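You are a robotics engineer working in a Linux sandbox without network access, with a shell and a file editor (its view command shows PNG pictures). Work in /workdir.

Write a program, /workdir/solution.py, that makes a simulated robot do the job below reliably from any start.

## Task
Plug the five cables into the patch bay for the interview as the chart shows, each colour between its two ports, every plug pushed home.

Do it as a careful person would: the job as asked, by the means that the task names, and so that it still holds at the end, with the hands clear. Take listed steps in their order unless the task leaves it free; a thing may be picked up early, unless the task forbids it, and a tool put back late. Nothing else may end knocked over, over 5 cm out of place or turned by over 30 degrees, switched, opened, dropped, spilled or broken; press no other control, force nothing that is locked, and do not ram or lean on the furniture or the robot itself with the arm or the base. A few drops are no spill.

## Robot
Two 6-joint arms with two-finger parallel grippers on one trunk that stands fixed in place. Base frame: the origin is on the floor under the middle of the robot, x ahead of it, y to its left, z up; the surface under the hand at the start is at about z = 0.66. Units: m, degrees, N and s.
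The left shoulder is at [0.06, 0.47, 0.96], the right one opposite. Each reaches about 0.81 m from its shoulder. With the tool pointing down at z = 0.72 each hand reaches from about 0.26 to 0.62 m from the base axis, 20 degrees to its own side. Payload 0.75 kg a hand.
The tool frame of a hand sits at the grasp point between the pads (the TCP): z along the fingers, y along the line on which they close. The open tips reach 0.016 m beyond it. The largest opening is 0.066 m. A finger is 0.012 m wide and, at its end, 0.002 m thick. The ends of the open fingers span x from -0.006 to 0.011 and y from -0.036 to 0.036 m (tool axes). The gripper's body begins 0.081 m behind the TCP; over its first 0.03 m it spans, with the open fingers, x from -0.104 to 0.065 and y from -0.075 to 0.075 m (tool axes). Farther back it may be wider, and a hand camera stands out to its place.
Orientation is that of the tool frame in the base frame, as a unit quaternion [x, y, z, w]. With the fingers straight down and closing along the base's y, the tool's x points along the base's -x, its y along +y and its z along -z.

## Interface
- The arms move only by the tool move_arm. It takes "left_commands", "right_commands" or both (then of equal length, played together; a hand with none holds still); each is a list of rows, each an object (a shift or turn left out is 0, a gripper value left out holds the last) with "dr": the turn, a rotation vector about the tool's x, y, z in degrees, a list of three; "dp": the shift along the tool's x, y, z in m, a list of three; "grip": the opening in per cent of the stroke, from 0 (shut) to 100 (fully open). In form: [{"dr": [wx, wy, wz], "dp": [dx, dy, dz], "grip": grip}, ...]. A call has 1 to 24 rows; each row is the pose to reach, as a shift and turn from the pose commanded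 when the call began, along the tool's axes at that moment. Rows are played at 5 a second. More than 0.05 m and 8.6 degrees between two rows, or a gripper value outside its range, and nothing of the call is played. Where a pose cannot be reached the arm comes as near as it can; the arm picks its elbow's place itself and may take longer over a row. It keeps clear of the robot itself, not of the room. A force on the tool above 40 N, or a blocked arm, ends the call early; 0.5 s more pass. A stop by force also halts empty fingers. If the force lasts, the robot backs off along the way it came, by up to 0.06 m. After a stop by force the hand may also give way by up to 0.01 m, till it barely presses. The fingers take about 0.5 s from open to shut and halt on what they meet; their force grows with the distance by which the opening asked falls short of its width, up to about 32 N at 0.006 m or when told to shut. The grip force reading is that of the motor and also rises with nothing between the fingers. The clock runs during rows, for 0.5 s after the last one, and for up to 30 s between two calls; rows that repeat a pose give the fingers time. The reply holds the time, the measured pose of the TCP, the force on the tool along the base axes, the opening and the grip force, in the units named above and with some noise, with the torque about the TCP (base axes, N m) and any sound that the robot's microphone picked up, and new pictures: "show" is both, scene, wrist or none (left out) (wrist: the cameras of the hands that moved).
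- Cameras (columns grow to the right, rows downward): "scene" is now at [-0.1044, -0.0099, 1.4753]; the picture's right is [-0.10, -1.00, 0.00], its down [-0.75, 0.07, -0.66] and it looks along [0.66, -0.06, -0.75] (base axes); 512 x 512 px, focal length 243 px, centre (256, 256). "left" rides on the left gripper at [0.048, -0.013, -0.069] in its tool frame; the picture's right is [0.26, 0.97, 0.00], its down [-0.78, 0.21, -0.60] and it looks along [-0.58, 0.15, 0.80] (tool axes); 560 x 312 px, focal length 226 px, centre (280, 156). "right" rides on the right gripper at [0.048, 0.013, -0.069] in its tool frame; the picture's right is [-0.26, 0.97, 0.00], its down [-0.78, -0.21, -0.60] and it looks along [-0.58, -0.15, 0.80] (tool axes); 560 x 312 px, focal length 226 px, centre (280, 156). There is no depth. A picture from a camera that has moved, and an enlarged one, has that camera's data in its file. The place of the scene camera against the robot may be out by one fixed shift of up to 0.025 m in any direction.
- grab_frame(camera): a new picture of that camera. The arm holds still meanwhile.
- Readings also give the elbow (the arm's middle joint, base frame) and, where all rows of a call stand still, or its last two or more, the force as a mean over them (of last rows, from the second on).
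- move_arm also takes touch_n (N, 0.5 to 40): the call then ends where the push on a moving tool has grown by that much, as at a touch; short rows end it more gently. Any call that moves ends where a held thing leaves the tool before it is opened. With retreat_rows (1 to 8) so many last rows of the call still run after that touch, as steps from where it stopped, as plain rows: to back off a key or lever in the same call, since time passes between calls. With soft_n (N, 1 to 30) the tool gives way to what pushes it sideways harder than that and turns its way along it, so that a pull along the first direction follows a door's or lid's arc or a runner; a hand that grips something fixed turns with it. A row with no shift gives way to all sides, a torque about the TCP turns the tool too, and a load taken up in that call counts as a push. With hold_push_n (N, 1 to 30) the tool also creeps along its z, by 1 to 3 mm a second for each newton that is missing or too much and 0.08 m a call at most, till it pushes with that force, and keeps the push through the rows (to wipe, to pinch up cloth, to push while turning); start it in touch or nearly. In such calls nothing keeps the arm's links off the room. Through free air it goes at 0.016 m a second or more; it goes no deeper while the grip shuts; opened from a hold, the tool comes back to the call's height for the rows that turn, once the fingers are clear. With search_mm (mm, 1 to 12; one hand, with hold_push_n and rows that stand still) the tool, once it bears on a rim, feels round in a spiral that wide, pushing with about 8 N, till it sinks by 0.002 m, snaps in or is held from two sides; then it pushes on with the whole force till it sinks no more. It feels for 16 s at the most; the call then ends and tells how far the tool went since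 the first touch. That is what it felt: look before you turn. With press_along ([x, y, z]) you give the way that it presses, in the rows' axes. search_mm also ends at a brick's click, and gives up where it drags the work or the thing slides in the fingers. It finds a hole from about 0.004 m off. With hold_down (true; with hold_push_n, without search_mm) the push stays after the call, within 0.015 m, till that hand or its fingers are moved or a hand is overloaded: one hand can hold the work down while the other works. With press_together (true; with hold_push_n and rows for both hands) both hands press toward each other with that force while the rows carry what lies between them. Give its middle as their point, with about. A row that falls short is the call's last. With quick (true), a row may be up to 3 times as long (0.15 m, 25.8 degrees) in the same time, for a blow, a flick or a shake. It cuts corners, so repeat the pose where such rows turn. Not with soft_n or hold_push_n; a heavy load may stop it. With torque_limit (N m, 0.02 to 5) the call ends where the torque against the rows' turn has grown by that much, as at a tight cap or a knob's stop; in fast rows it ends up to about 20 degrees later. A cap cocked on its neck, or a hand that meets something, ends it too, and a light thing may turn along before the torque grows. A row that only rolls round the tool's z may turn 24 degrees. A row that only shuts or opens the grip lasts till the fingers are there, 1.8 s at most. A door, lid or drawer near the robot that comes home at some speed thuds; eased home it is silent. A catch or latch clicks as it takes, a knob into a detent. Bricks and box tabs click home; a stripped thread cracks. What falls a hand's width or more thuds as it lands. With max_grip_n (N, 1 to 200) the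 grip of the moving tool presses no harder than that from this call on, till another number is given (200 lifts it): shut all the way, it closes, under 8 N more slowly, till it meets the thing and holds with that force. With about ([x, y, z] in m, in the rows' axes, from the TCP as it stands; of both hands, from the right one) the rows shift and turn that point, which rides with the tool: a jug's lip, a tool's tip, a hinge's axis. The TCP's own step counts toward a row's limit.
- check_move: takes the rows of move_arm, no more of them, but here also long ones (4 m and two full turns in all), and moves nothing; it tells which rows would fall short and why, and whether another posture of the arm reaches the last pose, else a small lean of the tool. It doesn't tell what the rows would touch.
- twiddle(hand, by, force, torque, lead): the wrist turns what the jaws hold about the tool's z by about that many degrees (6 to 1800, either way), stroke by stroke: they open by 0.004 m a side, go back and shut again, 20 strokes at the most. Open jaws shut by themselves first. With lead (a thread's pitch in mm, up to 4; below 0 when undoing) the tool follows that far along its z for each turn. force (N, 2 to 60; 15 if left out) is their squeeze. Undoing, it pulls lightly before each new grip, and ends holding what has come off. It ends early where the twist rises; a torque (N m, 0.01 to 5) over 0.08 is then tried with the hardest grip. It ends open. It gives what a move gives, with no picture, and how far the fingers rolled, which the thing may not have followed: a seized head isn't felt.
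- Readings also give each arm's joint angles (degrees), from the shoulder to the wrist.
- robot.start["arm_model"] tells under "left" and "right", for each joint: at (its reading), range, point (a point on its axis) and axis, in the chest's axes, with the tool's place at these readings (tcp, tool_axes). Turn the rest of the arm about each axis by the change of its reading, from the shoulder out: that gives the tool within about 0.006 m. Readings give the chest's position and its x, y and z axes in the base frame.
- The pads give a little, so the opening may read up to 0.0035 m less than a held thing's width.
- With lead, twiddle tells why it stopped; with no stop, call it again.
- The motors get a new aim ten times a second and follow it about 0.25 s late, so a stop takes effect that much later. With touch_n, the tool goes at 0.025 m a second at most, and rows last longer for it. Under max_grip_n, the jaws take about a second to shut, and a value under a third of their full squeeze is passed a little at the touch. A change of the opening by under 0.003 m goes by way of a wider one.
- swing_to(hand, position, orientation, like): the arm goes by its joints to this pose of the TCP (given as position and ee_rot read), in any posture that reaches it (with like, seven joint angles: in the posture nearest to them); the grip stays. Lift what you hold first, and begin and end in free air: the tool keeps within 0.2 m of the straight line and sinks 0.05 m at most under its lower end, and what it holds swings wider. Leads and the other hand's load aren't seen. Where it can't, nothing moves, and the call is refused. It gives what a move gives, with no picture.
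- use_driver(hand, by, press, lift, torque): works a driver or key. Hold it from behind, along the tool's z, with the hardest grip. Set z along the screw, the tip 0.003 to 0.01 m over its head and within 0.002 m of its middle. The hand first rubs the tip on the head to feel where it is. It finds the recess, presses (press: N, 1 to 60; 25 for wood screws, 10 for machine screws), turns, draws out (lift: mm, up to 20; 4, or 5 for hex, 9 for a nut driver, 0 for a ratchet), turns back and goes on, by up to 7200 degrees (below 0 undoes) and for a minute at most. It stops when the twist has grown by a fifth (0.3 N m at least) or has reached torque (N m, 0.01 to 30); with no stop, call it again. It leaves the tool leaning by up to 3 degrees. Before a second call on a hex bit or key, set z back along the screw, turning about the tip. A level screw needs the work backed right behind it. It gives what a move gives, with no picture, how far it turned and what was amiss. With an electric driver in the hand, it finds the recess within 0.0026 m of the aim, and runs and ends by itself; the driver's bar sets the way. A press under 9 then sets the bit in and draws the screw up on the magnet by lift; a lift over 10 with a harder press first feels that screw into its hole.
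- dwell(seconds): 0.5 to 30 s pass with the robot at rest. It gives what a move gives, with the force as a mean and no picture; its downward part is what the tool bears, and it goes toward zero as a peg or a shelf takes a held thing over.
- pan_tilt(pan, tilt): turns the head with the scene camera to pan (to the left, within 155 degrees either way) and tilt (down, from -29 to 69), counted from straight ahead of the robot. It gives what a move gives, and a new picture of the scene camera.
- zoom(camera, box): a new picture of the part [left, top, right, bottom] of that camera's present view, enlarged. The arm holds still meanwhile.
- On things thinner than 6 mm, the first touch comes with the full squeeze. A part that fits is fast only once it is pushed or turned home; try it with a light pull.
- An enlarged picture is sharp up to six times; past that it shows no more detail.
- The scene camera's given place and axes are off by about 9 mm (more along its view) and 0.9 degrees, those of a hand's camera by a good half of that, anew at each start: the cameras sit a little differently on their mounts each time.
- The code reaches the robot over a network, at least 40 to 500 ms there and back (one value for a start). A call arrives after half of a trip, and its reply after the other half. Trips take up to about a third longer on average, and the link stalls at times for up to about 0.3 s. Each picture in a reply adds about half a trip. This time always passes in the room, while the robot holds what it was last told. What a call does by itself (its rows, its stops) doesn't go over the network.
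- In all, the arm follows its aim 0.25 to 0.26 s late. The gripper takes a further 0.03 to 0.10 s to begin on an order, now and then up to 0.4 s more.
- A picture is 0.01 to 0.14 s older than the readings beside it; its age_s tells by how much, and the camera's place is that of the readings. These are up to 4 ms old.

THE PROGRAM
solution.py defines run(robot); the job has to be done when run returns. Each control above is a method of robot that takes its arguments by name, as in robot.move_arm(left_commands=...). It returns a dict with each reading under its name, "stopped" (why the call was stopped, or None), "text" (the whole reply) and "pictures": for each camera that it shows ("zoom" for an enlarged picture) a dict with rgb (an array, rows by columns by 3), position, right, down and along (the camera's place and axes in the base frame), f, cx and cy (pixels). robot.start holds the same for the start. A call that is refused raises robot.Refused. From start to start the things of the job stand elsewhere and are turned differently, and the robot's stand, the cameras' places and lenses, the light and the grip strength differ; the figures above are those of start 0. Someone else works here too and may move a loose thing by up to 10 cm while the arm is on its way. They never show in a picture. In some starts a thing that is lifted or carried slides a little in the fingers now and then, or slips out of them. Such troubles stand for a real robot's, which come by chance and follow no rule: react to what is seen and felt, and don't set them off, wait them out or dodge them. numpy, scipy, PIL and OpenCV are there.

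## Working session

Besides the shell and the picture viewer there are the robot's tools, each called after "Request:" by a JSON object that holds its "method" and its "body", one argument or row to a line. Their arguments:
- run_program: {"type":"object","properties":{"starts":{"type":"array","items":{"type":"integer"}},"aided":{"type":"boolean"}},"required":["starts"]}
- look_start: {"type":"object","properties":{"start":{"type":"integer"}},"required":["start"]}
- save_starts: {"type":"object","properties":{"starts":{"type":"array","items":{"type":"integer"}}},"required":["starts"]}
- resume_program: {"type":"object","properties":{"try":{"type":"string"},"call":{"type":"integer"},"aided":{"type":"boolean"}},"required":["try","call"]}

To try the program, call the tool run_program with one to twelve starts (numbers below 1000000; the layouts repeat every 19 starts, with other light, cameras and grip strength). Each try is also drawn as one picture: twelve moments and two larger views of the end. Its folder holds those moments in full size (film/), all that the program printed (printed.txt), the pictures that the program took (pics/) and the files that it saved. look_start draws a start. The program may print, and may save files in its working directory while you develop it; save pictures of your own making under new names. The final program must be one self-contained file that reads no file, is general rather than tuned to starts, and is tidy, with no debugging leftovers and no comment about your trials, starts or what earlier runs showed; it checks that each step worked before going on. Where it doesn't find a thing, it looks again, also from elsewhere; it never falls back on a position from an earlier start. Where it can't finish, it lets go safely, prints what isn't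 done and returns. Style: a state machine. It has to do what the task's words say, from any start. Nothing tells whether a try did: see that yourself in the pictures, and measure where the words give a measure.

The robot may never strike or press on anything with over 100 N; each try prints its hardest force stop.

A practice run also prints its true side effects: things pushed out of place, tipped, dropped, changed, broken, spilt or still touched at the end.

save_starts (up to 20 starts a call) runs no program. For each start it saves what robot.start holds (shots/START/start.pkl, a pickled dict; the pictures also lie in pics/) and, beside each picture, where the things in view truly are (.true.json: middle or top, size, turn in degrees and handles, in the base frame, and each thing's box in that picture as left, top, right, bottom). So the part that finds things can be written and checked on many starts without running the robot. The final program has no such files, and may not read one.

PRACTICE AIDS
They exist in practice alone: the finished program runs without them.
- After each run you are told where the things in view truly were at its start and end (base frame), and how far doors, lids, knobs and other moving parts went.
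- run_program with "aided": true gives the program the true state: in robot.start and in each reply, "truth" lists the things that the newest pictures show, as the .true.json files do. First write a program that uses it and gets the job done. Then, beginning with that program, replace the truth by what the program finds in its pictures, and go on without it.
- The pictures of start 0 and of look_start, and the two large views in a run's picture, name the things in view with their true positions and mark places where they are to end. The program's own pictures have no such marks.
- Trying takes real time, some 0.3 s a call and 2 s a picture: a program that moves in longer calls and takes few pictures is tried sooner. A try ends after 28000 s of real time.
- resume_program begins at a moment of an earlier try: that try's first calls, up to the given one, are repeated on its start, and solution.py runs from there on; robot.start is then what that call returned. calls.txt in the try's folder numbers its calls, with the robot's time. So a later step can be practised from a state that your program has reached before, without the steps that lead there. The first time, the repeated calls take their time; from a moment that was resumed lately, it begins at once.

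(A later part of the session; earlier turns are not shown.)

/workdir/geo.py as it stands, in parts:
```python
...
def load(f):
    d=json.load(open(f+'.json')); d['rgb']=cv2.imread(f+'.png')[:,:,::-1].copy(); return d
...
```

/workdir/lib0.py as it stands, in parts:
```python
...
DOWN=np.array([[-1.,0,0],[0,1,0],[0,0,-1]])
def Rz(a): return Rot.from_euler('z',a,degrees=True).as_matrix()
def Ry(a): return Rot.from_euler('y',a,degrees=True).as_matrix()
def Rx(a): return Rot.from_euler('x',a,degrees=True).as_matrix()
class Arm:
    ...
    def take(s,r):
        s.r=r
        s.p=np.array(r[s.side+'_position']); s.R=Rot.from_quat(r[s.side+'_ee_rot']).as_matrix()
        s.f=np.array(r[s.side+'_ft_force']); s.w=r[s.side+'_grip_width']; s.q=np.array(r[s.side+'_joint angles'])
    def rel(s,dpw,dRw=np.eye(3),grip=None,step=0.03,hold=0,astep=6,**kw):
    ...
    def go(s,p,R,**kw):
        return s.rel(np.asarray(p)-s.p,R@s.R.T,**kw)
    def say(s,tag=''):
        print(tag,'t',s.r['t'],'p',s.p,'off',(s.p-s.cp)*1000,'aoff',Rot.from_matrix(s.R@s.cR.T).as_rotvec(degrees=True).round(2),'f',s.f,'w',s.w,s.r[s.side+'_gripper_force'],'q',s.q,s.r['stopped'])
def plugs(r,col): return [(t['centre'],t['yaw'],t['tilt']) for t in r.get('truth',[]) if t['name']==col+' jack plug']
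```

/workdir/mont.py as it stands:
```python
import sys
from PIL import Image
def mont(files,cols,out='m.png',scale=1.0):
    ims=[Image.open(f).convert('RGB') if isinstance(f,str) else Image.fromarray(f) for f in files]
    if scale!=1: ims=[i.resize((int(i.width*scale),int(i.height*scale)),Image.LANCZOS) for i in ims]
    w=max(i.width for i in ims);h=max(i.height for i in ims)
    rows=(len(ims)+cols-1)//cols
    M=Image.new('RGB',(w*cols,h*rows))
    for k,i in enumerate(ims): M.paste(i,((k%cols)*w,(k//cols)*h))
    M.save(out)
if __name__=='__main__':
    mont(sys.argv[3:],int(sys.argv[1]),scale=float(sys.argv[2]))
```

View /workdir/m.png

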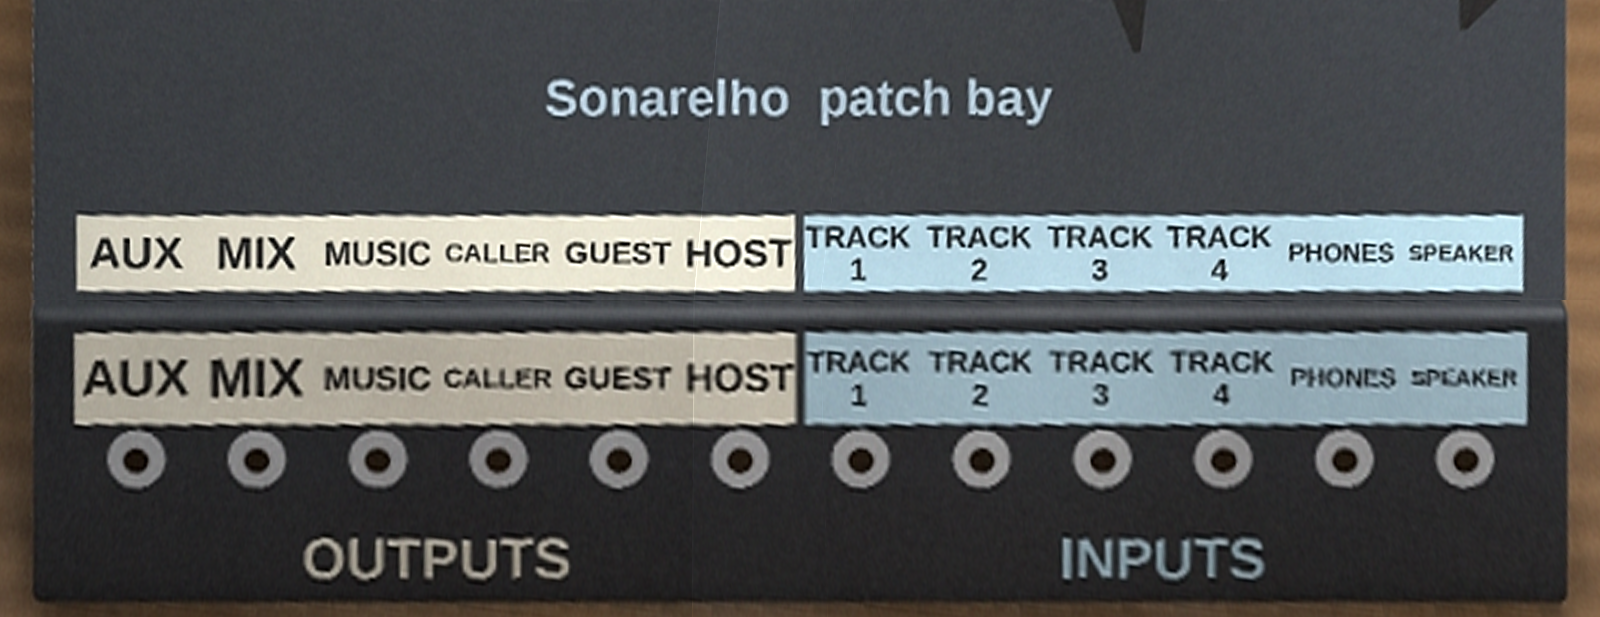

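```bash
cd /workdir; cat > kin.py <<'E'
import numpy as np, pickle
from scipy.spatial.transform import Rotation as Rot
from lib0 import *
class Kin:
    def __init__(s,start,side):
        m=start['arm_model'][side]; s.use=[0,1,3,4,5,6]
        s.at=np.radians(m['at'])[s.use]; s.lim=np.radians(m['range'])[s.use]
        s.pt=np.array(m['point'])[s.use]+start['chest position']; s.ax=np.array(m['axis'])[s.use]; s.ax/=np.linalg.norm(s.ax,axis=1)[:,None]
        s.tcp=np.array(m['tcp'])+start['chest position']; s.R0=Rot.from_matrix(np.array(m['tool_axes']).T).as_matrix()
    def fk(s,q):
        R=np.eye(3);t=np.zeros(3);A=[];P=[]
        Rs=Rot.from_rotvec(s.ax*(q-s.at)[:,None]).as_matrix()
        for a,p,Ri in zip(s.ax,s.pt,Rs):
            A.append(R@a);P.append(R@p+t); t=R@(p-Ri@p)+t; R=R@Ri
        p=R@s.tcp+t; A=np.array(A);P=np.array(P)
        return p,R@s.R0,np.vstack([np.cross(A,p-P).T,A.T])
    def ik(s,p,R,q=None):
        q=s.at.copy() if q is None else q.copy()
        for i in range(60):
            p1,R1,J=s.fk(q); e=np.r_[p-p1,Rot.from_matrix(R@R1.T).as_rotvec()]
            if np.abs(e).max()<1e-5: return q
            d=np.linalg.solve(J.T@J+1e-5*np.eye(6),J.T@e); d*=min(1,0.3/np.abs(d).max())
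            q=np.clip(q+d,s.lim[:,0],s.lim[:,1])
        return None
if __name__=='__main__':
    st=pickle.load(open('shots/0/start.pkl','rb')); k=Kin(st,'right')
    for x in (0.47,0.42,0.35,0.3):
      for th in (0,15,30):
        for roll in (0,20):
            o=[]
            for y in (-0.27,-0.2,-0.1,-0.05,0,0.05,0.1,0.15):
                q=k.ik(np.array([x,y,0.71]),Rx(roll)@Ry(-th)@DOWN)
                o.append('   --   ' if q is None else '%3.0f/%4.0f'%(np.degrees(q[2]),np.degrees(q[4])))
            print(x,th,roll,' '.join(o))
E
python3 kin.py
```

```text
0.47 0 0  93/  43  82/  48  59/  61    --       --       --       --       --   
0.47 0 20  99/  36  92/  36  76/  41  64/  46  47/  53    --       --       --   
0.47 15 0 105/  23  95/  30  74/  43  59/  51    --       --       --       --   
0.47 15 20 111/  15 104/  14  88/  19  77/  24  63/  32  43/  42    --       --   
0.47 30 0 114/  16 104/  21  84/  32  70/  40  52/  49    --       --       --   
0.47 30 20 120/ -15 112/ -10  96/   8  85/  13  72/  20  55/  30    --       --   
0.42 0 0 105/  36  95/  42  74/  53  58/  61    --       --       --       --   
0.42 0 20 112/  29 104/  30  88/  34  78/  38  64/  43  44/  52    --       --   
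0.42 15 0 116/  18 105/  25  85/  38  71/  46  54/  55    --       --       --   
0.42 15 20 122/  12 115/   8  99/  13  88/  18  76/  25  59/  34    --       --   
0.42 30 0 124/  18 113/  22  93/  31  80/  38  64/  46    --       --       --   
0.42 30 20 130/ -22 122/ -17 105/  12  94/  14  82/  19  67/  27    --       --   
0.35 0 0 119/  27 109/  33  89/  45  76/  52  59/  61    --       --       --   
0.35 0 20 126/  22 119/  21 103/  25  92/  28  80/  33  65/  40  43/  51    --   
0.35 15 0 128/  13 117/  20  97/  33  85/  41  69/  49  48/  60    --       --   
0.35 15 20 136/  14 127/   7 111/   5 100/  11  88/  18  74/  27  55/  37    --   
0.35 30 0 135/  23 123/  24 103/  32  90/  38  76/  45  57/  54    --       --   
0.35 30 20 142/ -32    --       --    104/  18  92/  21  78/  26  60/  34    --   
0.3 0 0 128/  21 117/  28  97/  40  84/  47  69/  55  48/  66    --       --   
0.3 0 20 136/  18 128/  17 111/  19 101/  23  89/  28  75/  34  56/  43    --   
0.3 15 0 136/  12 124/  19 104/  31  91/  38  77/  46  58/  56    --       --   
0.3 15 20 144/  19 135/ -12 117/   3 107/   8  95/  16  81/  24  64/  33    --   
0.3 30 0 141/  27 129/  26 108/  33  96/  38  81/  45  64/  53    --       --   
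0.3 30 20    --       --       --    109/  21  97/  23  83/  28  67/  34    --   
```

```bash
cd /workdir; cat lib0.py > solution.py; cat >> solution.py <<'E'
def run(robot):
    L=Arm(robot,'left'); Rr=Arm(robot,'right')
    Rr.go([0.35,-0.3,0.9],DOWN)
    for th in (0,25):
        r=robot.grab_frame(camera='scene')
        P=plugs(r,'yellow'); print(P)
        c,yaw,_=min(P,key=lambda p:p[0][1]); c=np.array(c)
        R=Rz(yaw+90)@Ry(-th)@DOWN
        ax=Rz(yaw+90)@[1,0,0]
        g=c-0.010*ax-R[:,2]*0.009
        L.go(g+[0,0,0.12],R,grip=50); L.say('above')
        L.go(g+[0,0,0.03],R); L.say('low')
        L.go(g+[0,0,0.03],R,show='wrist'); L.say('low')
        r=L.rel([0,0,-0.05],step=0.005,touch_n=4); L.say('touch'); print(r['text'][:300])
        r=L.rel([0,0,0.002],show='wrist'); L.say('up')
        r=L.rel([0,0,0],grip=0,hold=2,show='wrist'); L.say('grip'); print(plugs(r,'yellow'))
        g=L.p.copy()
        r=L.rel([0,0,0.05],show='wrist'); L.say('lift'); print(plugs(r,'yellow'))
        robot.zoom(camera='left',box=[180,90,380,300])
        R2=Ry(-th)@DOWN
        L.go([0.33,0.25,0.74],R2)
        r=L.go([0.33,0.08,0.74],R2,show='both'); L.say('front'); print(plugs(r,'yellow'))
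        r=L.go([0.37,0.08,0.77],R2,show='wrist'); L.say('front'); print(plugs(r,'yellow'))
        r=L.go([0.37,0.08,0.711],R2,show='wrist'); L.say('front'); print(plugs(r,'yellow'))
        robot.zoom(camera='left',box=[180,90,380,300])
        robot.zoom(camera='scene',box=[190,250,275,335])
        L.go([0.33,0.1,0.74],R2)
        L.go([0.33,0.25,0.74],R2)
        L.go(g+[0,0,0.05],R); L.go(g+[0,0,0.003],R);L.go(g+[0,0,0.003],R)
        r=L.rel([0,0,0],grip=45,hold=2,show='wrist'); L.say('open'); print(plugs(r,'yellow'))
        r=L.rel([0,0,0.1],show='wrist'); print(plugs(r,'yellow'))
        L.go([0.3,0.4,0.9],DOWN)
E
```

```text
(no output)
```

Request:
{"method": "run_program", "body": {
  "starts": [11],
  "aided": true
}}

```text
start 11: the program ran to its end; ended at 56 s after 47 calls; force stops 0; side effects: none; picture: runs/005_start11/film.png
truly, at the start (base frame, m): red patch cable middle [0.334, 0.484, 0.667]; red jack plug middle [0.48, 0.509, 0.671], turned -88.0 degrees; red jack plug middle [0.481, 0.469, 0.671], turned -88.0 degrees; blue patch cable middle [0.336, 0.406, 0.667]; blue jack plug middle [0.482, 0.431, 0.671], turned -88.0 degrees; blue jack plug middle [0.483, 0.391, 0.671], turned -88.0 degrees; yellow patch cable middle [0.339, 0.329, 0.667]; yellow jack plug middle [0.485, 0.353, 0.671], turned -88.0 degrees; yellow jack plug middle [0.486, 0.313, 0.671], turned -88.0 degrees; green patch cable middle [0.418, -0.341, 0.667]; purple patch cable middle [0.402, -0.417, 0.667]; purple jack plug middle [0.549, -0.428, 0.671], turned -102.0 degrees; purple jack plug middle [0.541, -0.468, 0.671], turned -102.0 degrees; patch bay middle [0.515, -0.01, 0.704], turned -90.0 degrees; wide cable tray middle [0.373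, 0.408, 0.666], turned -88.0 degrees; narrow cable tray middle [0.446, -0.387, 0.666], turned -102.0 degrees
truly, at the end (base frame, m): red patch cable middle [0.334, 0.484, 0.667]; red jack plug middle [0.48, 0.509, 0.672], turned -88.0 degrees; red jack plug middle [0.481, 0.469, 0.672], turned -88.0 degrees; blue patch cable middle [0.337, 0.406, 0.667]; blue jack plug middle [0.482, 0.431, 0.672], turned -88.0 degrees; blue jack plug middle [0.484, 0.391, 0.672], turned -88.0 degrees; yellow patch cable middle [0.34, 0.288, 0.671]; yellow jack plug middle [0.472, 0.351, 0.672], turned -71.0 degrees; yellow jack plug middle [0.488, 0.303, 0.672], turned -81.0 degrees; green patch cable middle [0.418, -0.341, 0.667]; green jack plug middle [0.566, -0.352, 0.671], turned -102.0 degrees; green jack plug middle [0.557, -0.391, 0.671], turned -102.0 degrees; purple patch cable middle [0.402, -0.417, 0.667]; purple jack plug middle [0.549, -0.428, 0.671], turned -102.0 degrees; purple jack plug middle [0.541, -0.468, 0.671], turned -102.0 degrees; wide cable tray middle [0.373, 0.407, 0.666], turned -88.0 degrees
8  38.8   0.  113.6 -65.6  16.3  98.7] None
touch t 35.6 p [0.4736 0.3096 0.6907] off [-0.5174 -0.975  57.9297] aoff [-0.18 -0.13  0.29] f [ 1.4 -0.7  2.2] w 0.0329 0.2 q [ 27.8  42.    0.  113.  -75.2  15.4 108.7] stopped in row 6 (left hand): the force on the tool changed by as much as was asked; the commanded pose now lies on the row's line, as far along as the tool got
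t: 35.6
left_position: [0.4736, 0.3096, 0.6907]
left_ee_rot: [-0.076, 0.972, 0.017, 0.22]
left_ft_force: [1.4, -0.7, 2.2]
left_torque: [0.01, -0.04, 0.05]
left_grip_width: 0.0329
left_gripper_force: 0.2
left_joint angles: [27.8, 42.0, 0.0, 113.0, -75.2, 15.4, 108.7]
left_elbow: [0.2772, 0.3561, 1.14
up t 36.4 p [0.4736 0.3094 0.6908] off [-0.5174 -1.175  56.0297] aoff [-0.2   0.11  0.28] f [1.6 1.  1.8] w 0.0328 0.0 q [ 27.8  42.    0.  112.9 -73.7  15.4 107. ] None
grip t 37.7 p [0.4745 0.3115 0.6913] off [ 0.3826  0.925  56.5297] aoff [ 0.1   0.14 -0.  ] f [-0.5  1.2  3.3] w 0.0113 28.0 q [ 27.5  41.9   0.  112.9 -73.6  15.5 106.4] None
[([0.471, 0.353, 0.672], -71.0, 90), ([0.487, 0.307, 0.671], -81.0, 90)]
lift t 38.9 p [0.4731 0.31   0.7159] off [-1.0174 -0.575  31.1297] aoff [ 0.42  0.41 -0.98] f [-2.9  0.8  2. ] w 0.0 21.9 q [ 27.7  37.7   0.  114.1 -62.5  16.5  94.1] stopped in row 2 (left hand): the held thing left the tool; the commanded pose is now the measured one
[([0.472, 0.352, 0.672], -71.0, 90), ([0.488, 0.305, 0.672], -84.0, 87)]
front t 42.5 p [0.3252 0.0834 0.7452] off [-3.9174  5.825  30.7297] aoff [ 0.66  0.45 -1.29] f [-2.   3.1  1.8] w 0.0 21.9 q [ 65.1  38.8   0.  101.5 -41.6  35.9  98.1] None
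[([0.472, 0.352, 0.672], -71.0, 90), ([0.488, 0.305, 0.672], -84.0, 87)]
front t 43.5 p [0.3701 0.0791 0.768 ] off [-3.8174  4.925  28.7297] aoff [ 0.85  0.16 -1.13] f [-1.3  2.7  0.9] w 0.0 21.9 q [ 60.1  38.9   0.   94.8 -36.2  39.1  87.3] None
[([0.472, 0.352, 0.672], -71.0, 90), ([0.488, 0.305, 0.672], -84.0, 87)]
front t 44.5 p [0.3683 0.0794 0.7134] off [-5.5174  4.325  31.1297] aoff [ 0.73  0.2  -1.16] f [-2.   2.6  1.7] w 0.0 21.9 q [ 60.1  46.2   0.   94.  -41.1  33.8  93.5] None
[([0.472, 0.352, 0.672], -71.0, 90), ([0.488, 0.305, 0.672], -84.0, 87)]
open t 52.3 p [0.4766 0.3117 0.6943] off [ 0.8826 -1.875  31.9297] aoff [ 0.4   0.45 -0.96] f [-2.2  0.1  2.5] w 0.03 0.1 q [ 27.3  41.5   0.  112.6 -71.3  15.5 104.3] None
[([0.472, 0.351, 0.672], -71.0, 90), ([0.488, 0.303, 0.672], -81.0, 86)]
[([0.472, 0.351, 0.672], -71.0, 90), ([0.488, 0.303, 0.672], -81.0, 86)]
```

```bash
cd /workdir; d=$(ls -d runs/* | tail -1); cat $d/printed.txt | cut -c1-220; ls $d/pics/*.png | tail -n +4 | xargs -n1 basename | xargs; python3 mont.py 3 1 $(ls $d/pics/*.png | tail -n +5 | head -12)
```

```text
[([0.485, 0.353, 0.671], -88.0, 90), ([0.486, 0.313, 0.671], -88.0, 90)]
above t 4.6 p [0.4715 0.3116 0.8029] off [-4.5061 -1.051   2.9   ] aoff [-0.01  0.46  0.06] f [-3.2  1.5  1.5] w 0.033 0.1 q [21.  31.   0.  96.8  0.2 52.6 23. ] None
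low t 6.0 p [0.4775 0.3117 0.7094] off [-3.0122 -2.002   2.3   ] aoff [-0.12  0.46  0.12] f [-2.1  0.9  1. ] w 0.033 0.0 q [20.7 43.6  0.  95.5  0.2 40.8 22.6] None
low t 6.7 p [0.4785 0.3114 0.7094] off [-0.5183 -3.253   1.7   ] aoff [-0.35  0.11  0.19] f [-0.7  0.2  0.9] w 0.033 0.1 q [20.7 43.7  0.  95.5  0.2 40.5 22.6] None
touch t 9.0 p [0.4773 0.3116 0.6816] off [-1.7183 -3.053  23.9   ] aoff [-0.23  0.34 -0.04] f [-1.4  1.3  5.4] w 0.0327 0.0 q [20.7 47.7  0.  94.4  0.2 37.8 22.4] stopped in row 8 (left hand): the force on the tool chang
t: 9.0
left_position: [0.4773, 0.3116, 0.6816]
left_ee_rot: [-0.016, 1.0, -0.001, 0.001]
left_ft_force: [-1.4, 1.3, 5.4]
left_torque: [-0.16, -0.02, -0.01]
left_grip_width: 0.0327
left_gripper_force: 0.0
left_joint angles: [20.7, 47.7, 0.0, 94.4, 0.2, 37.8, 22.4]
left_elbow: [0.3051, 0.3771, 1.1181]
up t 9.8 p [0.4772 0.3117 0.6817] off [-1.8183 -2.953  22.    ] aoff [-0.24  0.45 -0.04] f [-1.   0.3  0.8] w 0.0329 0.0 q [20.7 47.6  0.  94.4  0.2 37.9 22.4] None
grip t 11.1 p [0.4772 0.313  0.682 ] off [-1.8183 -1.653  22.3   ] aoff [-0.24  0.57  0.19] f [ 0.3  0.1 -0.3] w 0.0128 28.0 q [20.6 47.6  0.  94.4  0.2 38.1 22.4] None
[([0.485, 0.353, 0.672], -88.0, 90), ([0.486, 0.312, 0.672], -94.0, 90)]
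lift t 12.1 p [0.4779 0.3129 0.7274] off [-1.1183 -1.753  17.7   ] aoff [-0.12  0.57  0.19] f [ 3.2 -1.6 -2.8] w 0.0128 27.6 q [20.6 41.2  0.  95.9  0.1 43.1 22.5] None
[([0.485, 0.354, 0.672], -88.0, 90), ([0.487, 0.312, 0.717], -94.0, 90)]
front t 15.7 p [0.3282 0.0827 0.7457] off [ 0.3817  1.747  27.7   ] aoff [ 0.12 -0.46 -0.16] f [-2.1  4.  -0.1] w 0.0128 27.8 q [55.6 41.8  0.  89.6 -0.8 48.  55.9] None
[([0.478, 0.356, 0.672], -65.0, 90), ([0.339, 0.083, 0.735], -96.0, 92)]
front t 16.9 p [0.3714 0.0816 0.7687] off [ 1.7817  3.347  26.4   ] aoff [ 0.47  0.   -0.05] f [-2.1  3.1  0.2] w 0.0128 27.5 q [51.2 43.7  0.  80.2  0.2 56.6 51.2] None
[([0.477, 0.359, 0.672], -65.0, 90), ([0.383, 0.082, 0.757], -95.0, 91)]
front t 18.1 p [0.3715 0.0794 0.7114] off [ 3.2817  2.747  26.8   ] aoff [0.35 0.12 0.07] f [-2.4  3.1  1.2] w 0.0128 28.3 q [51.4 50.6  0.  79.4  0.3 49.9 51.3] None
[([0.478, 0.357, 0.672], -63.0, 90), ([0.382, 0.08, 0.7], -96.0, 91)]
open t 25.8 p [0.4788 0.3133 0.6837] off [ 0.0817 -1.753  25.2   ] aoff [-0.23  0.35 -0.08] f [-0.9  0.9  0.6] w 0.0298 0.0 q [20.7 47.5  0.  94.2 -0.4 38.5 22.8] None
[([0.471, 0.353, 0.672], -70.0, 90), ([0.486, 0.313, 0.672], -81.0, 90)]
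[([0.471, 0.353, 0.672], -70.0, 90), ([0.486, 0.313, 0.672], -81.0, 90)]
[([0.471, 0.353, 0.672], -70.0, 90), ([0.486, 0.313, 0.672], -81.0, 90)]
above t 31.6 p [0.4671 0.3131 0.8026] off [-2.5847  1.2063 26.4432] aoff [-0.33  0.51  0.18] f [-1.6  1.5  1.6] w 0.0328 0.1 q [ 27.6  23.1   0.  116.3 -36.   25.1  67.4] None
low t 33.0 p [0.4732 0.3099 0.7111] off [-1.751   0.2657 27.3865] aoff [-0.24  0.37  0.35] f [-2.6  1.1  2.2] w 0.0328 0.1 q [ 27.8  38.5   0.  113.8 -64.8  16.5  98.2] None
low t 33.7 p [0.4743 0.309  0.7099] off [ 0.1826 -1.575  27.1297] aoff [-0.2   0.11  0.28] f [-1.9  1.3  2.5] w 0.0328 0.1 q [ 27.8  38.8   0.  113.6 -65.6  16.3  98.7] None
touch t 35.6 p [0.4736 0.3096 0.6907] off [-0.5174 -0.975  57.9297] aoff [-0.18 -0.13  0.29] f [ 1.4 -0.7  2.2] w 0.0329 0.2 q [ 27.8  42.    0.  113.  -75.2  15.4 108.7] stopped in row 6 (left hand): the force on the to
t: 35.6
left_position: [0.4736, 0.3096, 0.6907]
left_ee_rot: [-0.076, 0.972, 0.017, 0.22]
left_ft_force: [1.4, -0.7, 2.2]
left_torque: [0.01, -0.04, 0.05]
left_grip_width: 0.0329
left_gripper_force: 0.2
left_joint angles: [27.8, 42.0, 0.0, 113.0, -75.2, 15.4, 108.7]
left_elbow: [0.2772, 0.3561, 1.14
up t 36.4 p [0.4736 0.3094 0.6908] off [-0.5174 -1.175  56.0297] aoff [-0.2   0.11  0.28] f [1.6 1.  1.8] w 0.0328 0.0 q [ 27.8  42.    0.  112.9 -73.7  15.4 107. ] None
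grip t 37.7 p [0.4745 0.3115 0.6913] off [ 0.3826  0.925  56.5297] aoff [ 0.1   0.14 -0.  ] f [-0.5  1.2  3.3] w 0.0113 28.0 q [ 27.5  41.9   0.  112.9 -73.6  15.5 106.4] None
[([0.471, 0.353, 0.672], -71.0, 90), ([0.487, 0.307, 0.671], -81.0, 90)]
lift t 38.9 p [0.4731 0.31   0.7159] off [-1.0174 -0.575  31.1297] aoff [ 0.42  0.41 -0.98] f [-2.9  0.8  2. ] w 0.0 21.9 q [ 27.7  37.7   0.  114.1 -62.5  16.5  94.1] stopped in row 2 (left hand): the held thing left th
[([0.472, 0.352, 0.672], -71.0, 90), ([0.488, 0.305, 0.672], -84.0, 87)]
front t 42.5 p [0.3252 0.0834 0.7452] off [-3.9174  5.825  30.7297] aoff [ 0.66  0.45 -1.29] f [-2.   3.1  1.8] w 0.0 21.9 q [ 65.1  38.8   0.  101.5 -41.6  35.9  98.1] None
[([0.472, 0.352, 0.672], -71.0, 90), ([0.488, 0.305, 0.672], -84.0, 87)]
front t 43.5 p [0.3701 0.0791 0.768 ] off [-3.8174  4.925  28.7297] aoff [ 0.85  0.16 -1.13] f [-1.3  2.7  0.9] w 0.0 21.9 q [ 60.1  38.9   0.   94.8 -36.2  39.1  87.3] None
[([0.472, 0.352, 0.672], -71.0, 90), ([0.488, 0.305, 0.672], -84.0, 87)]
front t 44.5 p [0.3683 0.0794 0.7134] off [-5.5174  4.325  31.1297] aoff [ 0.73  0.2  -1.16] f [-2.   2.6  1.7] w 0.0 21.9 q [ 60.1  46.2   0.   94.  -41.1  33.8  93.5] None
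[([0.472, 0.352, 0.672], -71.0, 90), ([0.488, 0.305, 0.672], -84.0, 87)]
open t 52.3 p [0.4766 0.3117 0.6943] off [ 0.8826 -1.875  31.9297] aoff [ 0.4   0.45 -0.96] f [-2.2  0.1  2.5] w 0.03 0.1 q [ 27.3  41.5   0.  112.6 -71.3  15.5 104.3] None
[([0.472, 0.351, 0.672], -71.0, 90), ([0.488, 0.303, 0.672], -81.0, 86)]
[([0.472, 0.351, 0.672], -71.0, 90), ([0.488, 0.303, 0.672], -81.0, 86)]
002_scene.png 005_left.png 008_left.png 009_left.png 010_left.png 011_zoom.png 013_left.png 013_scene.png 014_left.png 015_left.png 016_zoom.png 017_zoom.png 024_left.png 025_left.png 028_scene.png 031_left.png 034_left.png 035_left.png 036_left.png 037_zoom.png 040_left.png 040_scene.png 041_left.png 042_left.png 043_zoom.png 044_zoom.png 051_left.png 052_left.png
```

View /workdir/m.png

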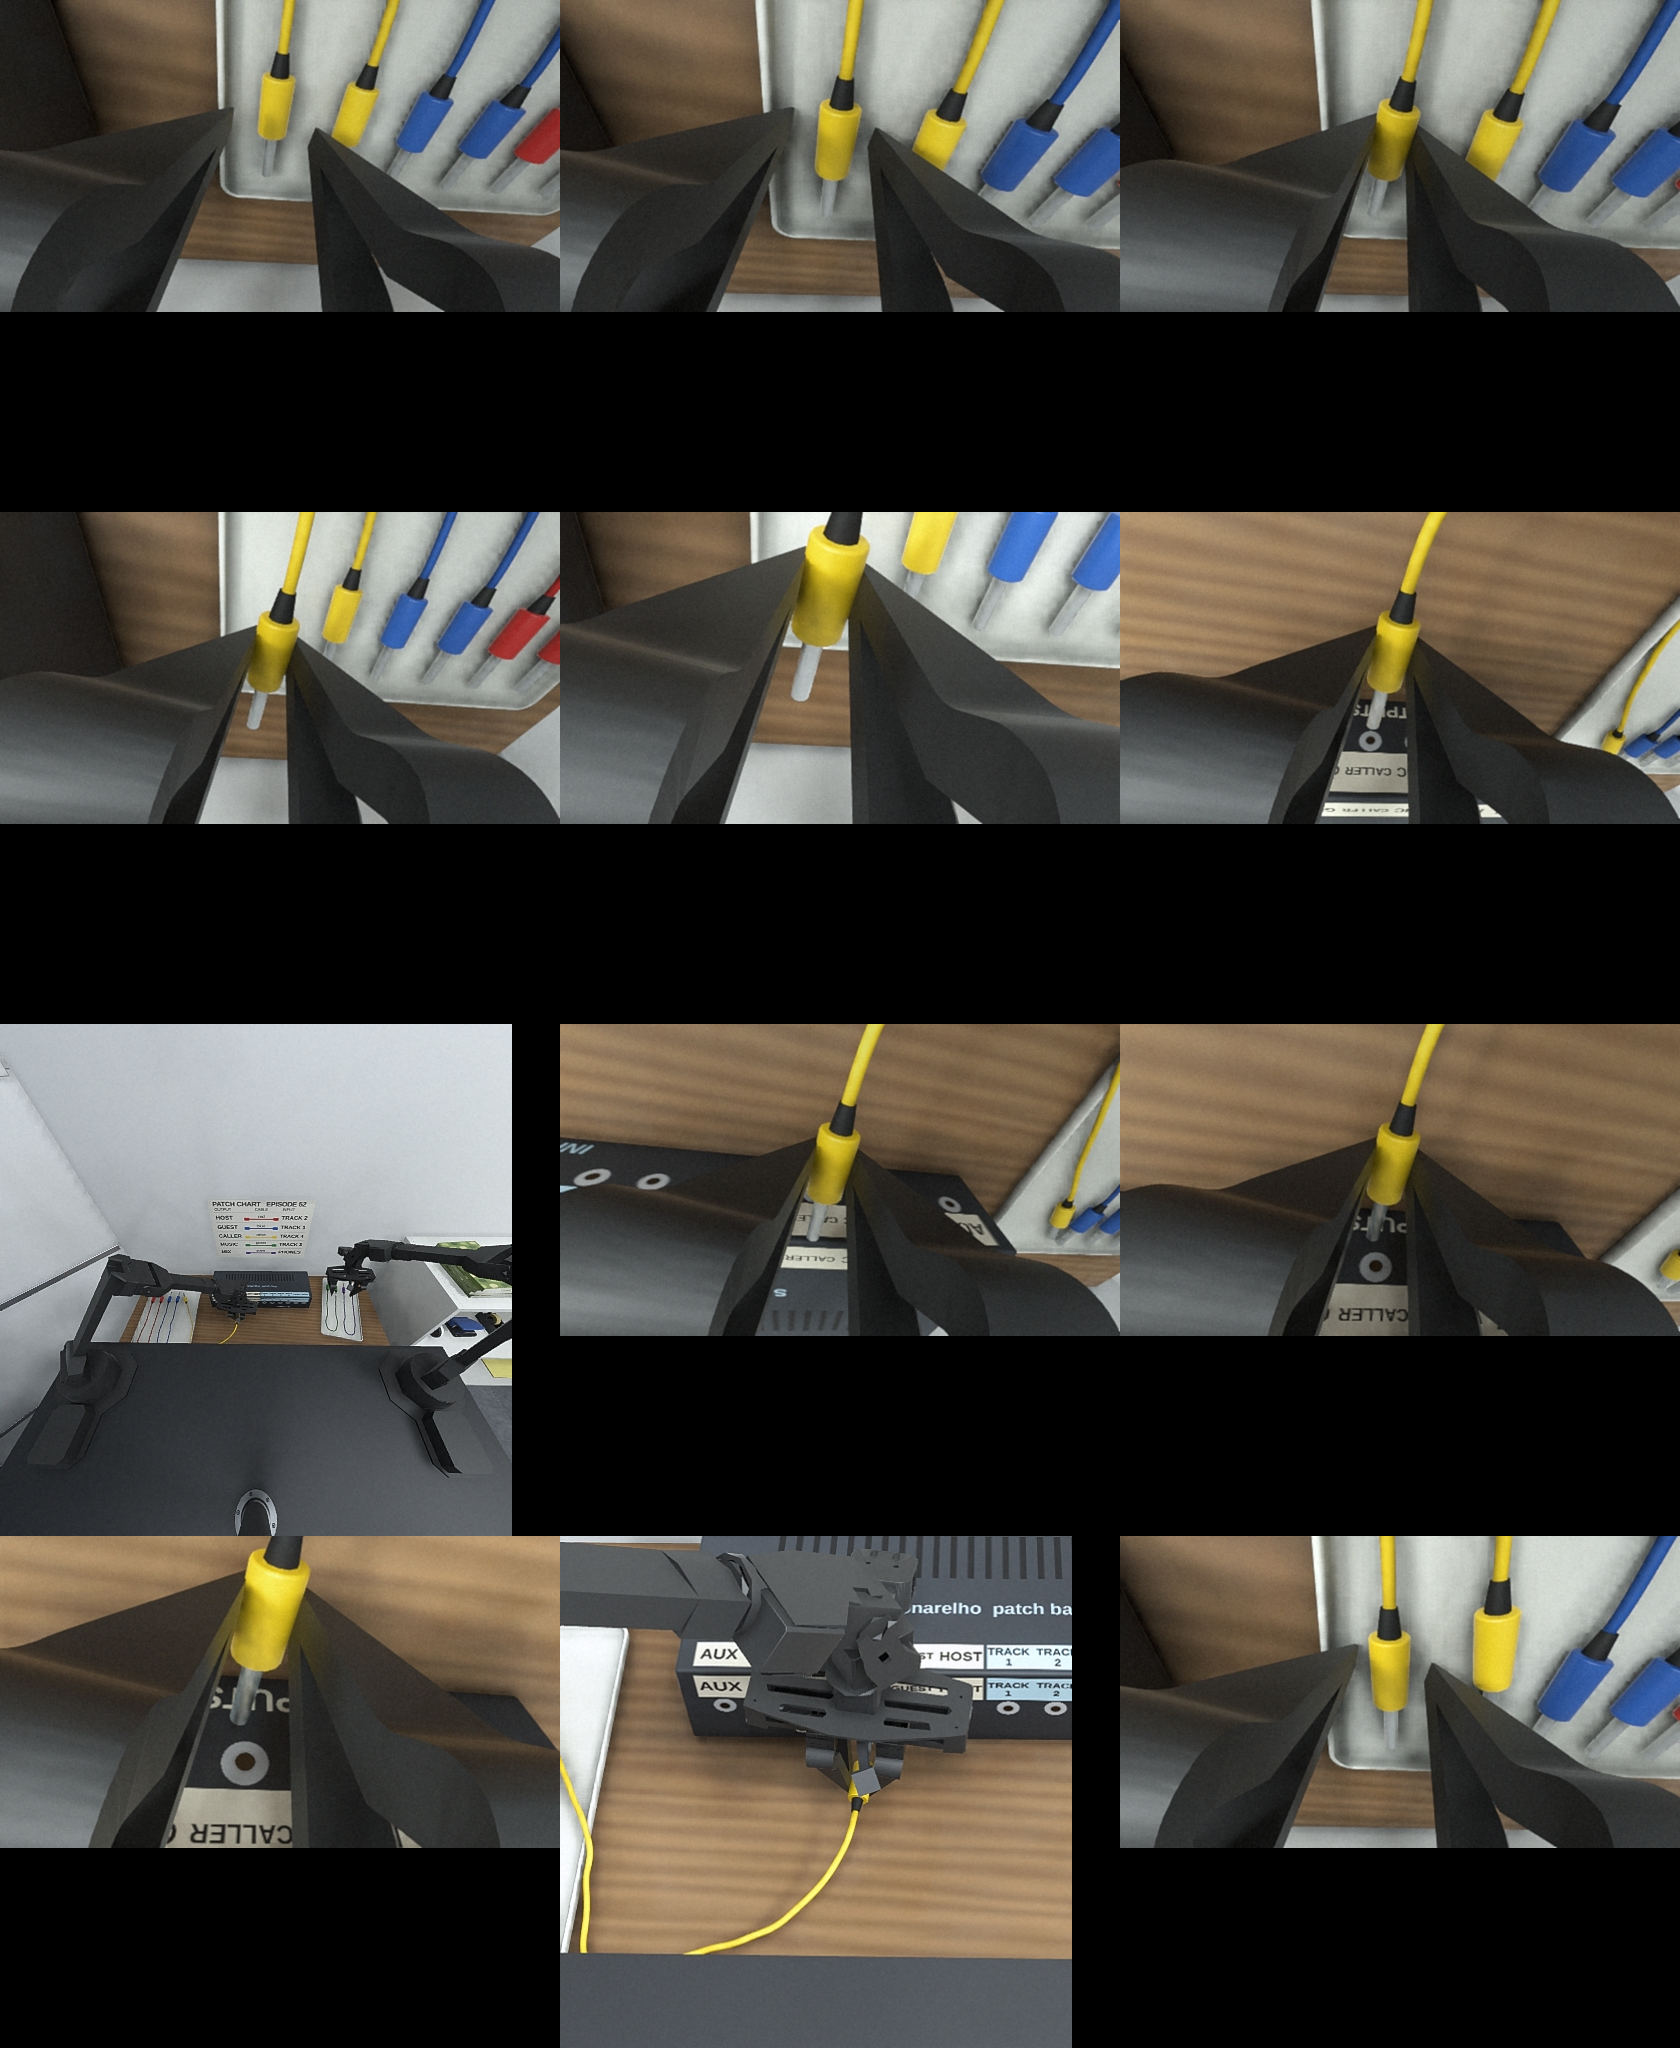

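```bash
cd /workdir; cat lib0.py > solution.py; cat >> solution.py <<'E'
def held(r,col,near):
    c,yaw,tilt=min(plugs(r,col),key=lambda p:np.linalg.norm(np.array(p[0])-near))
    return np.array(c),yaw+90,tilt-90
def run(robot):
    L=Arm(robot,'left'); Rr=Arm(robot,'right')
    Rr.go([0.35,-0.3,0.9],DOWN)
    r=robot.grab_frame(camera='scene')
    P=plugs(r,'yellow'); print(P)
    c,yaw,_=min(P,key=lambda p:p[0][1]); c=np.array(c)
    R=Rz(yaw+96)@DOWN
    ax=Rz(yaw+90)@[1,0,0]
    g=c-0.010*ax-R[:,2]*0.009
    L.go(g+[0,0,0.12],R,grip=50); L.say('above')
    L.go(g+[0,0,0.03],R); L.say('low')
    L.go(g+[0,0,0.03],R); L.say('low')
    r=L.rel([0,0,-0.05],step=0.005,touch_n=4); L.say('touch')
    L.cp=L.p.copy()
    r=L.rel([0,0,0],grip=0,hold=2); L.say('grip'); print(plugs(r,'yellow'))
    r=L.rel([0,0,0.05],show='wrist'); L.say('lift'); print(plugs(r,'yellow'))
    R2=Rz(6)@DOWN
    L.go([0.33,0.25,0.74],R2)
    r=L.go([0.33,0.08,0.74],R2)
    r=L.go([0.35,0.08,0.712],R2,show='wrist')
    for i in range(6):
        r=L.rel([0.025,0,0],step=0.005); L.say('in'); print(held(r,'yellow',L.p))
        r=L.rel([-0.025,0.001*(i>1),0.001*(i>3)],step=0.025)
    hole=np.array([0.435,0.08,0.702])
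    def align(off):
        for i in range(4):
            r=L.rel([0.025,0,0],step=0.005); c,yw,tl=held(r,'yellow',L.p)
            tip=c+0.035*np.array([1,np.radians(yw),np.radians(tl)*SG])
            e=hole+off-[0.004,0,0]-tip
            L.say('al'); print('   ',c,yw,tl,'err',e*1000)
            if i==3 or (np.abs(e[1:]).max()<0.0007 and abs(e[0])<0.002 and abs(yw)<2): return
            L.rel(e-[0.025,0,0],Rz(-yw*0.7))
    SG=-1
    for off in ([0,0,0],[0,0.002,0],[0,0,0.002],[0,-0.003,-0.002]):
        align(np.array(off))
        robot.zoom(camera='left',box=[200,160,340,290])
        p0=L.p.copy()
        r=robot.move_arm(left_commands=[{}]*4,hold_push_n=15,search_mm=5,press_along=[-1,0,0],show='wrist'); L.take(r); L.cp=L.p.copy()
        L.say('SEARCH'); print(r['text'][:500]); print(L.p-p0,held(r,'yellow',L.p))
        for i in range(5):
            r=L.rel([0.005,0,0],step=0.005); L.say('push'); print(held(r,'yellow',L.p), [l for l in r['text'].split('\n') if 'sound' in l or 'hear' in l])
            if L.f[0]<-24: break
        robot.zoom(camera='left',box=[200,160,340,290])
        for i in range(8):
            r=L.rel([-0.011,0,0],step=0.005); L.say('pull'); print(held(r,'yellow',L.p))
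        L.go([0.35,0.08,0.712],R2)
E
```

```text
(no output)
```

Request:
{"method": "run_program", "body": {
  "starts": [11],
  "aided": true
}}

```text
start 11: the program ran to its end; ended at 152 s after 117 calls; force stops 1, the hardest at 40 N; side effects: patch yellow lead b is still touched; picture: runs/006_start11/film.png
truly, at the start (base frame, m): red patch cable middle [0.334, 0.484, 0.667]; red jack plug middle [0.48, 0.509, 0.671], turned -88.0 degrees; red jack plug middle [0.481, 0.469, 0.671], turned -88.0 degrees; blue patch cable middle [0.336, 0.406, 0.667]; blue jack plug middle [0.482, 0.431, 0.671], turned -88.0 degrees; blue jack plug middle [0.483, 0.391, 0.671], turned -88.0 degrees; yellow patch cable middle [0.339, 0.329, 0.667]; yellow jack plug middle [0.485, 0.353, 0.671], turned -88.0 degrees; yellow jack plug middle [0.486, 0.313, 0.671], turned -88.0 degrees; green patch cable middle [0.418, -0.341, 0.667]; purple patch cable middle [0.402, -0.417, 0.667]; purple jack plug middle [0.549, -0.428, 0.671], turned -102.0 degrees; purple jack plug middle [0.541, -0.468, 0.671], turned -102.0 degrees; patch bay middle [0.515, -0.01, 0.704], turned -90.0 degrees; wide cable tray middle [0.373, 0.408, 0.666], turned -88.0 degrees; narrow cable tray middle [0.446, -0.387, 0.666], turned -102.0 degrees
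truly, at the end (base frame, m): red patch cable middle [0.334, 0.484, 0.667]; blue patch cable middle [0.337, 0.406, 0.667]; blue jack plug middle [0.483, 0.391, 0.672], turned -88.0 degrees; yellow patch cable middle [0.311, 0.224, 0.668]; yellow jack plug middle [0.479, 0.356, 0.672], turned -57.0 degrees; yellow jack plug middle [0.344, 0.078, 0.719], turned -92.0 degrees; green patch cable middle [0.418, -0.341, 0.667]; green jack plug middle [0.566, -0.352, 0.671], turned -102.0 degrees; green jack plug middle [0.557, -0.391, 0.671], turned -102.0 degrees; purple patch cable middle [0.402, -0.417, 0.667]; purple jack plug middle [0.549, -0.428, 0.671], turned -102.0 degrees; purple jack plug middle [0.541, -0.468, 0.671], turned -102.0 degrees; patch bay middle [0.508, -0.006, 0.704], turned -89.0 degrees; narrow cable tray middle [0.446, -0.387, 0.666], turned -102.0 degrees; wide cable tray middle [0.373, 0.408, 0.666], turned -88.0 degrees
.1  0.  65.4  0.8 62.9 52.3] None
(array([0.415, 0.076, 0.737]), -3.0, 55) []
push t 139.7 p [0.4141 0.0743 0.7404] off [-14.7  -1.6   1.1] aoff [ 6.14 11.23 -8.93] f [-20.9  19.   13.1] w 0.0127 27.9 q [47.9 54.9  0.  63.7  0.9 64.8 51.9] None
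(array([0.415, 0.076, 0.738]), -3.0, 54) []
push t 140.8 p [0.4135 0.0734 0.7405] off [-20.3  -2.5   1.2] aoff [ 6.66 11.97 -9.38] f [ 0.8 -0.5  1.1] w 0.0128 27.8 q [47.9 55.6  0.  62.4  1.  66.3 51.6] stopped in row 1 (left hand): the force on the tool passed its limit at 40 N (the readings are from after the stop); the commanded pose is now the measured one
(array([0.414, 0.075, 0.737]), -3.0, 54) []
push t 141.6 p [0.4141 0.0727 0.7417] off [-24.7  -3.2   2.4] aoff [ 6.98 12.23 -9.48] f [-9.4  9.5  3.7] w 0.0128 28.0 q [48.  56.   0.  61.3  1.  67.4 51.4] None
(array([0.415, 0.074, 0.739]), -3.0, 53) []
pull t 142.8 p [0.4069 0.0775 0.732 ] off [-20.9   1.6  -7.3] aoff [ 7.27 12.62 -9.24] f [ 4.7 -5.6 -2.2] w 0.0128 27.9 q [48.2 55.7  0.  64.1  1.  65.4 51.9] None
(array([0.408, 0.079, 0.729]), -3.0, 53)
pull t 144.0 p [0.3969 0.0795 0.7347] off [-19.9   3.6  -4.6] aoff [ 7.28 12.51 -9.23] f [ 3.7 -4.4 -2.3] w 0.0128 27.9 q [48.9 53.7  0.  67.6  1.  63.8 52.6] None
(array([0.398, 0.081, 0.732]), -3.0, 53)
pull t 145.1 p [0.386  0.0808 0.7366] off [-19.8   4.9  -2.7] aoff [ 7.3  12.39 -9.34] f [ 3.9 -4.9 -2.8] w 0.0128 27.9 q [49.7 52.   0.  70.8  1.  62.3 53.3] None
(array([0.387, 0.083, 0.734]), -4.0, 53)
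pull t 146.3 p [0.3761 0.0824 0.7397] off [-18.7   6.5   0.4] aoff [ 7.41 12.41 -9.22] f [ 3.4 -5.2 -2.8] w 0.0128 28.1 q [50.4 50.2  0.  73.7  1.  61.1 54. ] None
(array([0.377, 0.084, 0.737]), -4.0, 53)
pull t 147.4 p [0.3658 0.0842 0.7435] off [-18.    8.3   4.2] aoff [ 7.42 12.3  -9.21] f [ 3.7 -4.8 -3.2] w 0.0128 27.9 q [51.2 48.5  0.  76.6  1.  60.  54.8] None
(array([0.367, 0.086, 0.74 ]), -4.0, 54)
pull t 148.6 p [0.3553 0.0858 0.745 ] off [-17.5   9.9   5.7] aoff [ 7.42 12.3  -9.21] f [ 3.4 -4.7 -2.6] w 0.0128 27.7 q [52.1 46.9  0.  79.3  1.1 58.7 55.6] None
(array([0.357, 0.088, 0.742]), -4.0, 54)
pull t 149.7 p [0.3446 0.0875 0.7484] off [-17.2  11.6   9.1] aoff [ 7.33 12.16 -9.33] f [ 3.9 -4.  -2.5] w 0.0128 28.0 q [52.9 45.2  0.  82.1  1.2 57.6 56.4] None
(array([0.346, 0.089, 0.745]), -4.0, 54)
pull t 150.9 p [0.3337 0.0885 0.751 ] off [-17.1  12.6  11.7] aoff [ 7.44 12.18 -9.32] f [ 3.3 -4.2 -0.9] w 0.0128 28.2 q [53.9 43.8  0.  84.4  1.2 56.7 57.3] None
(array([0.335, 0.09 , 0.748]), -4.0, 54)
```

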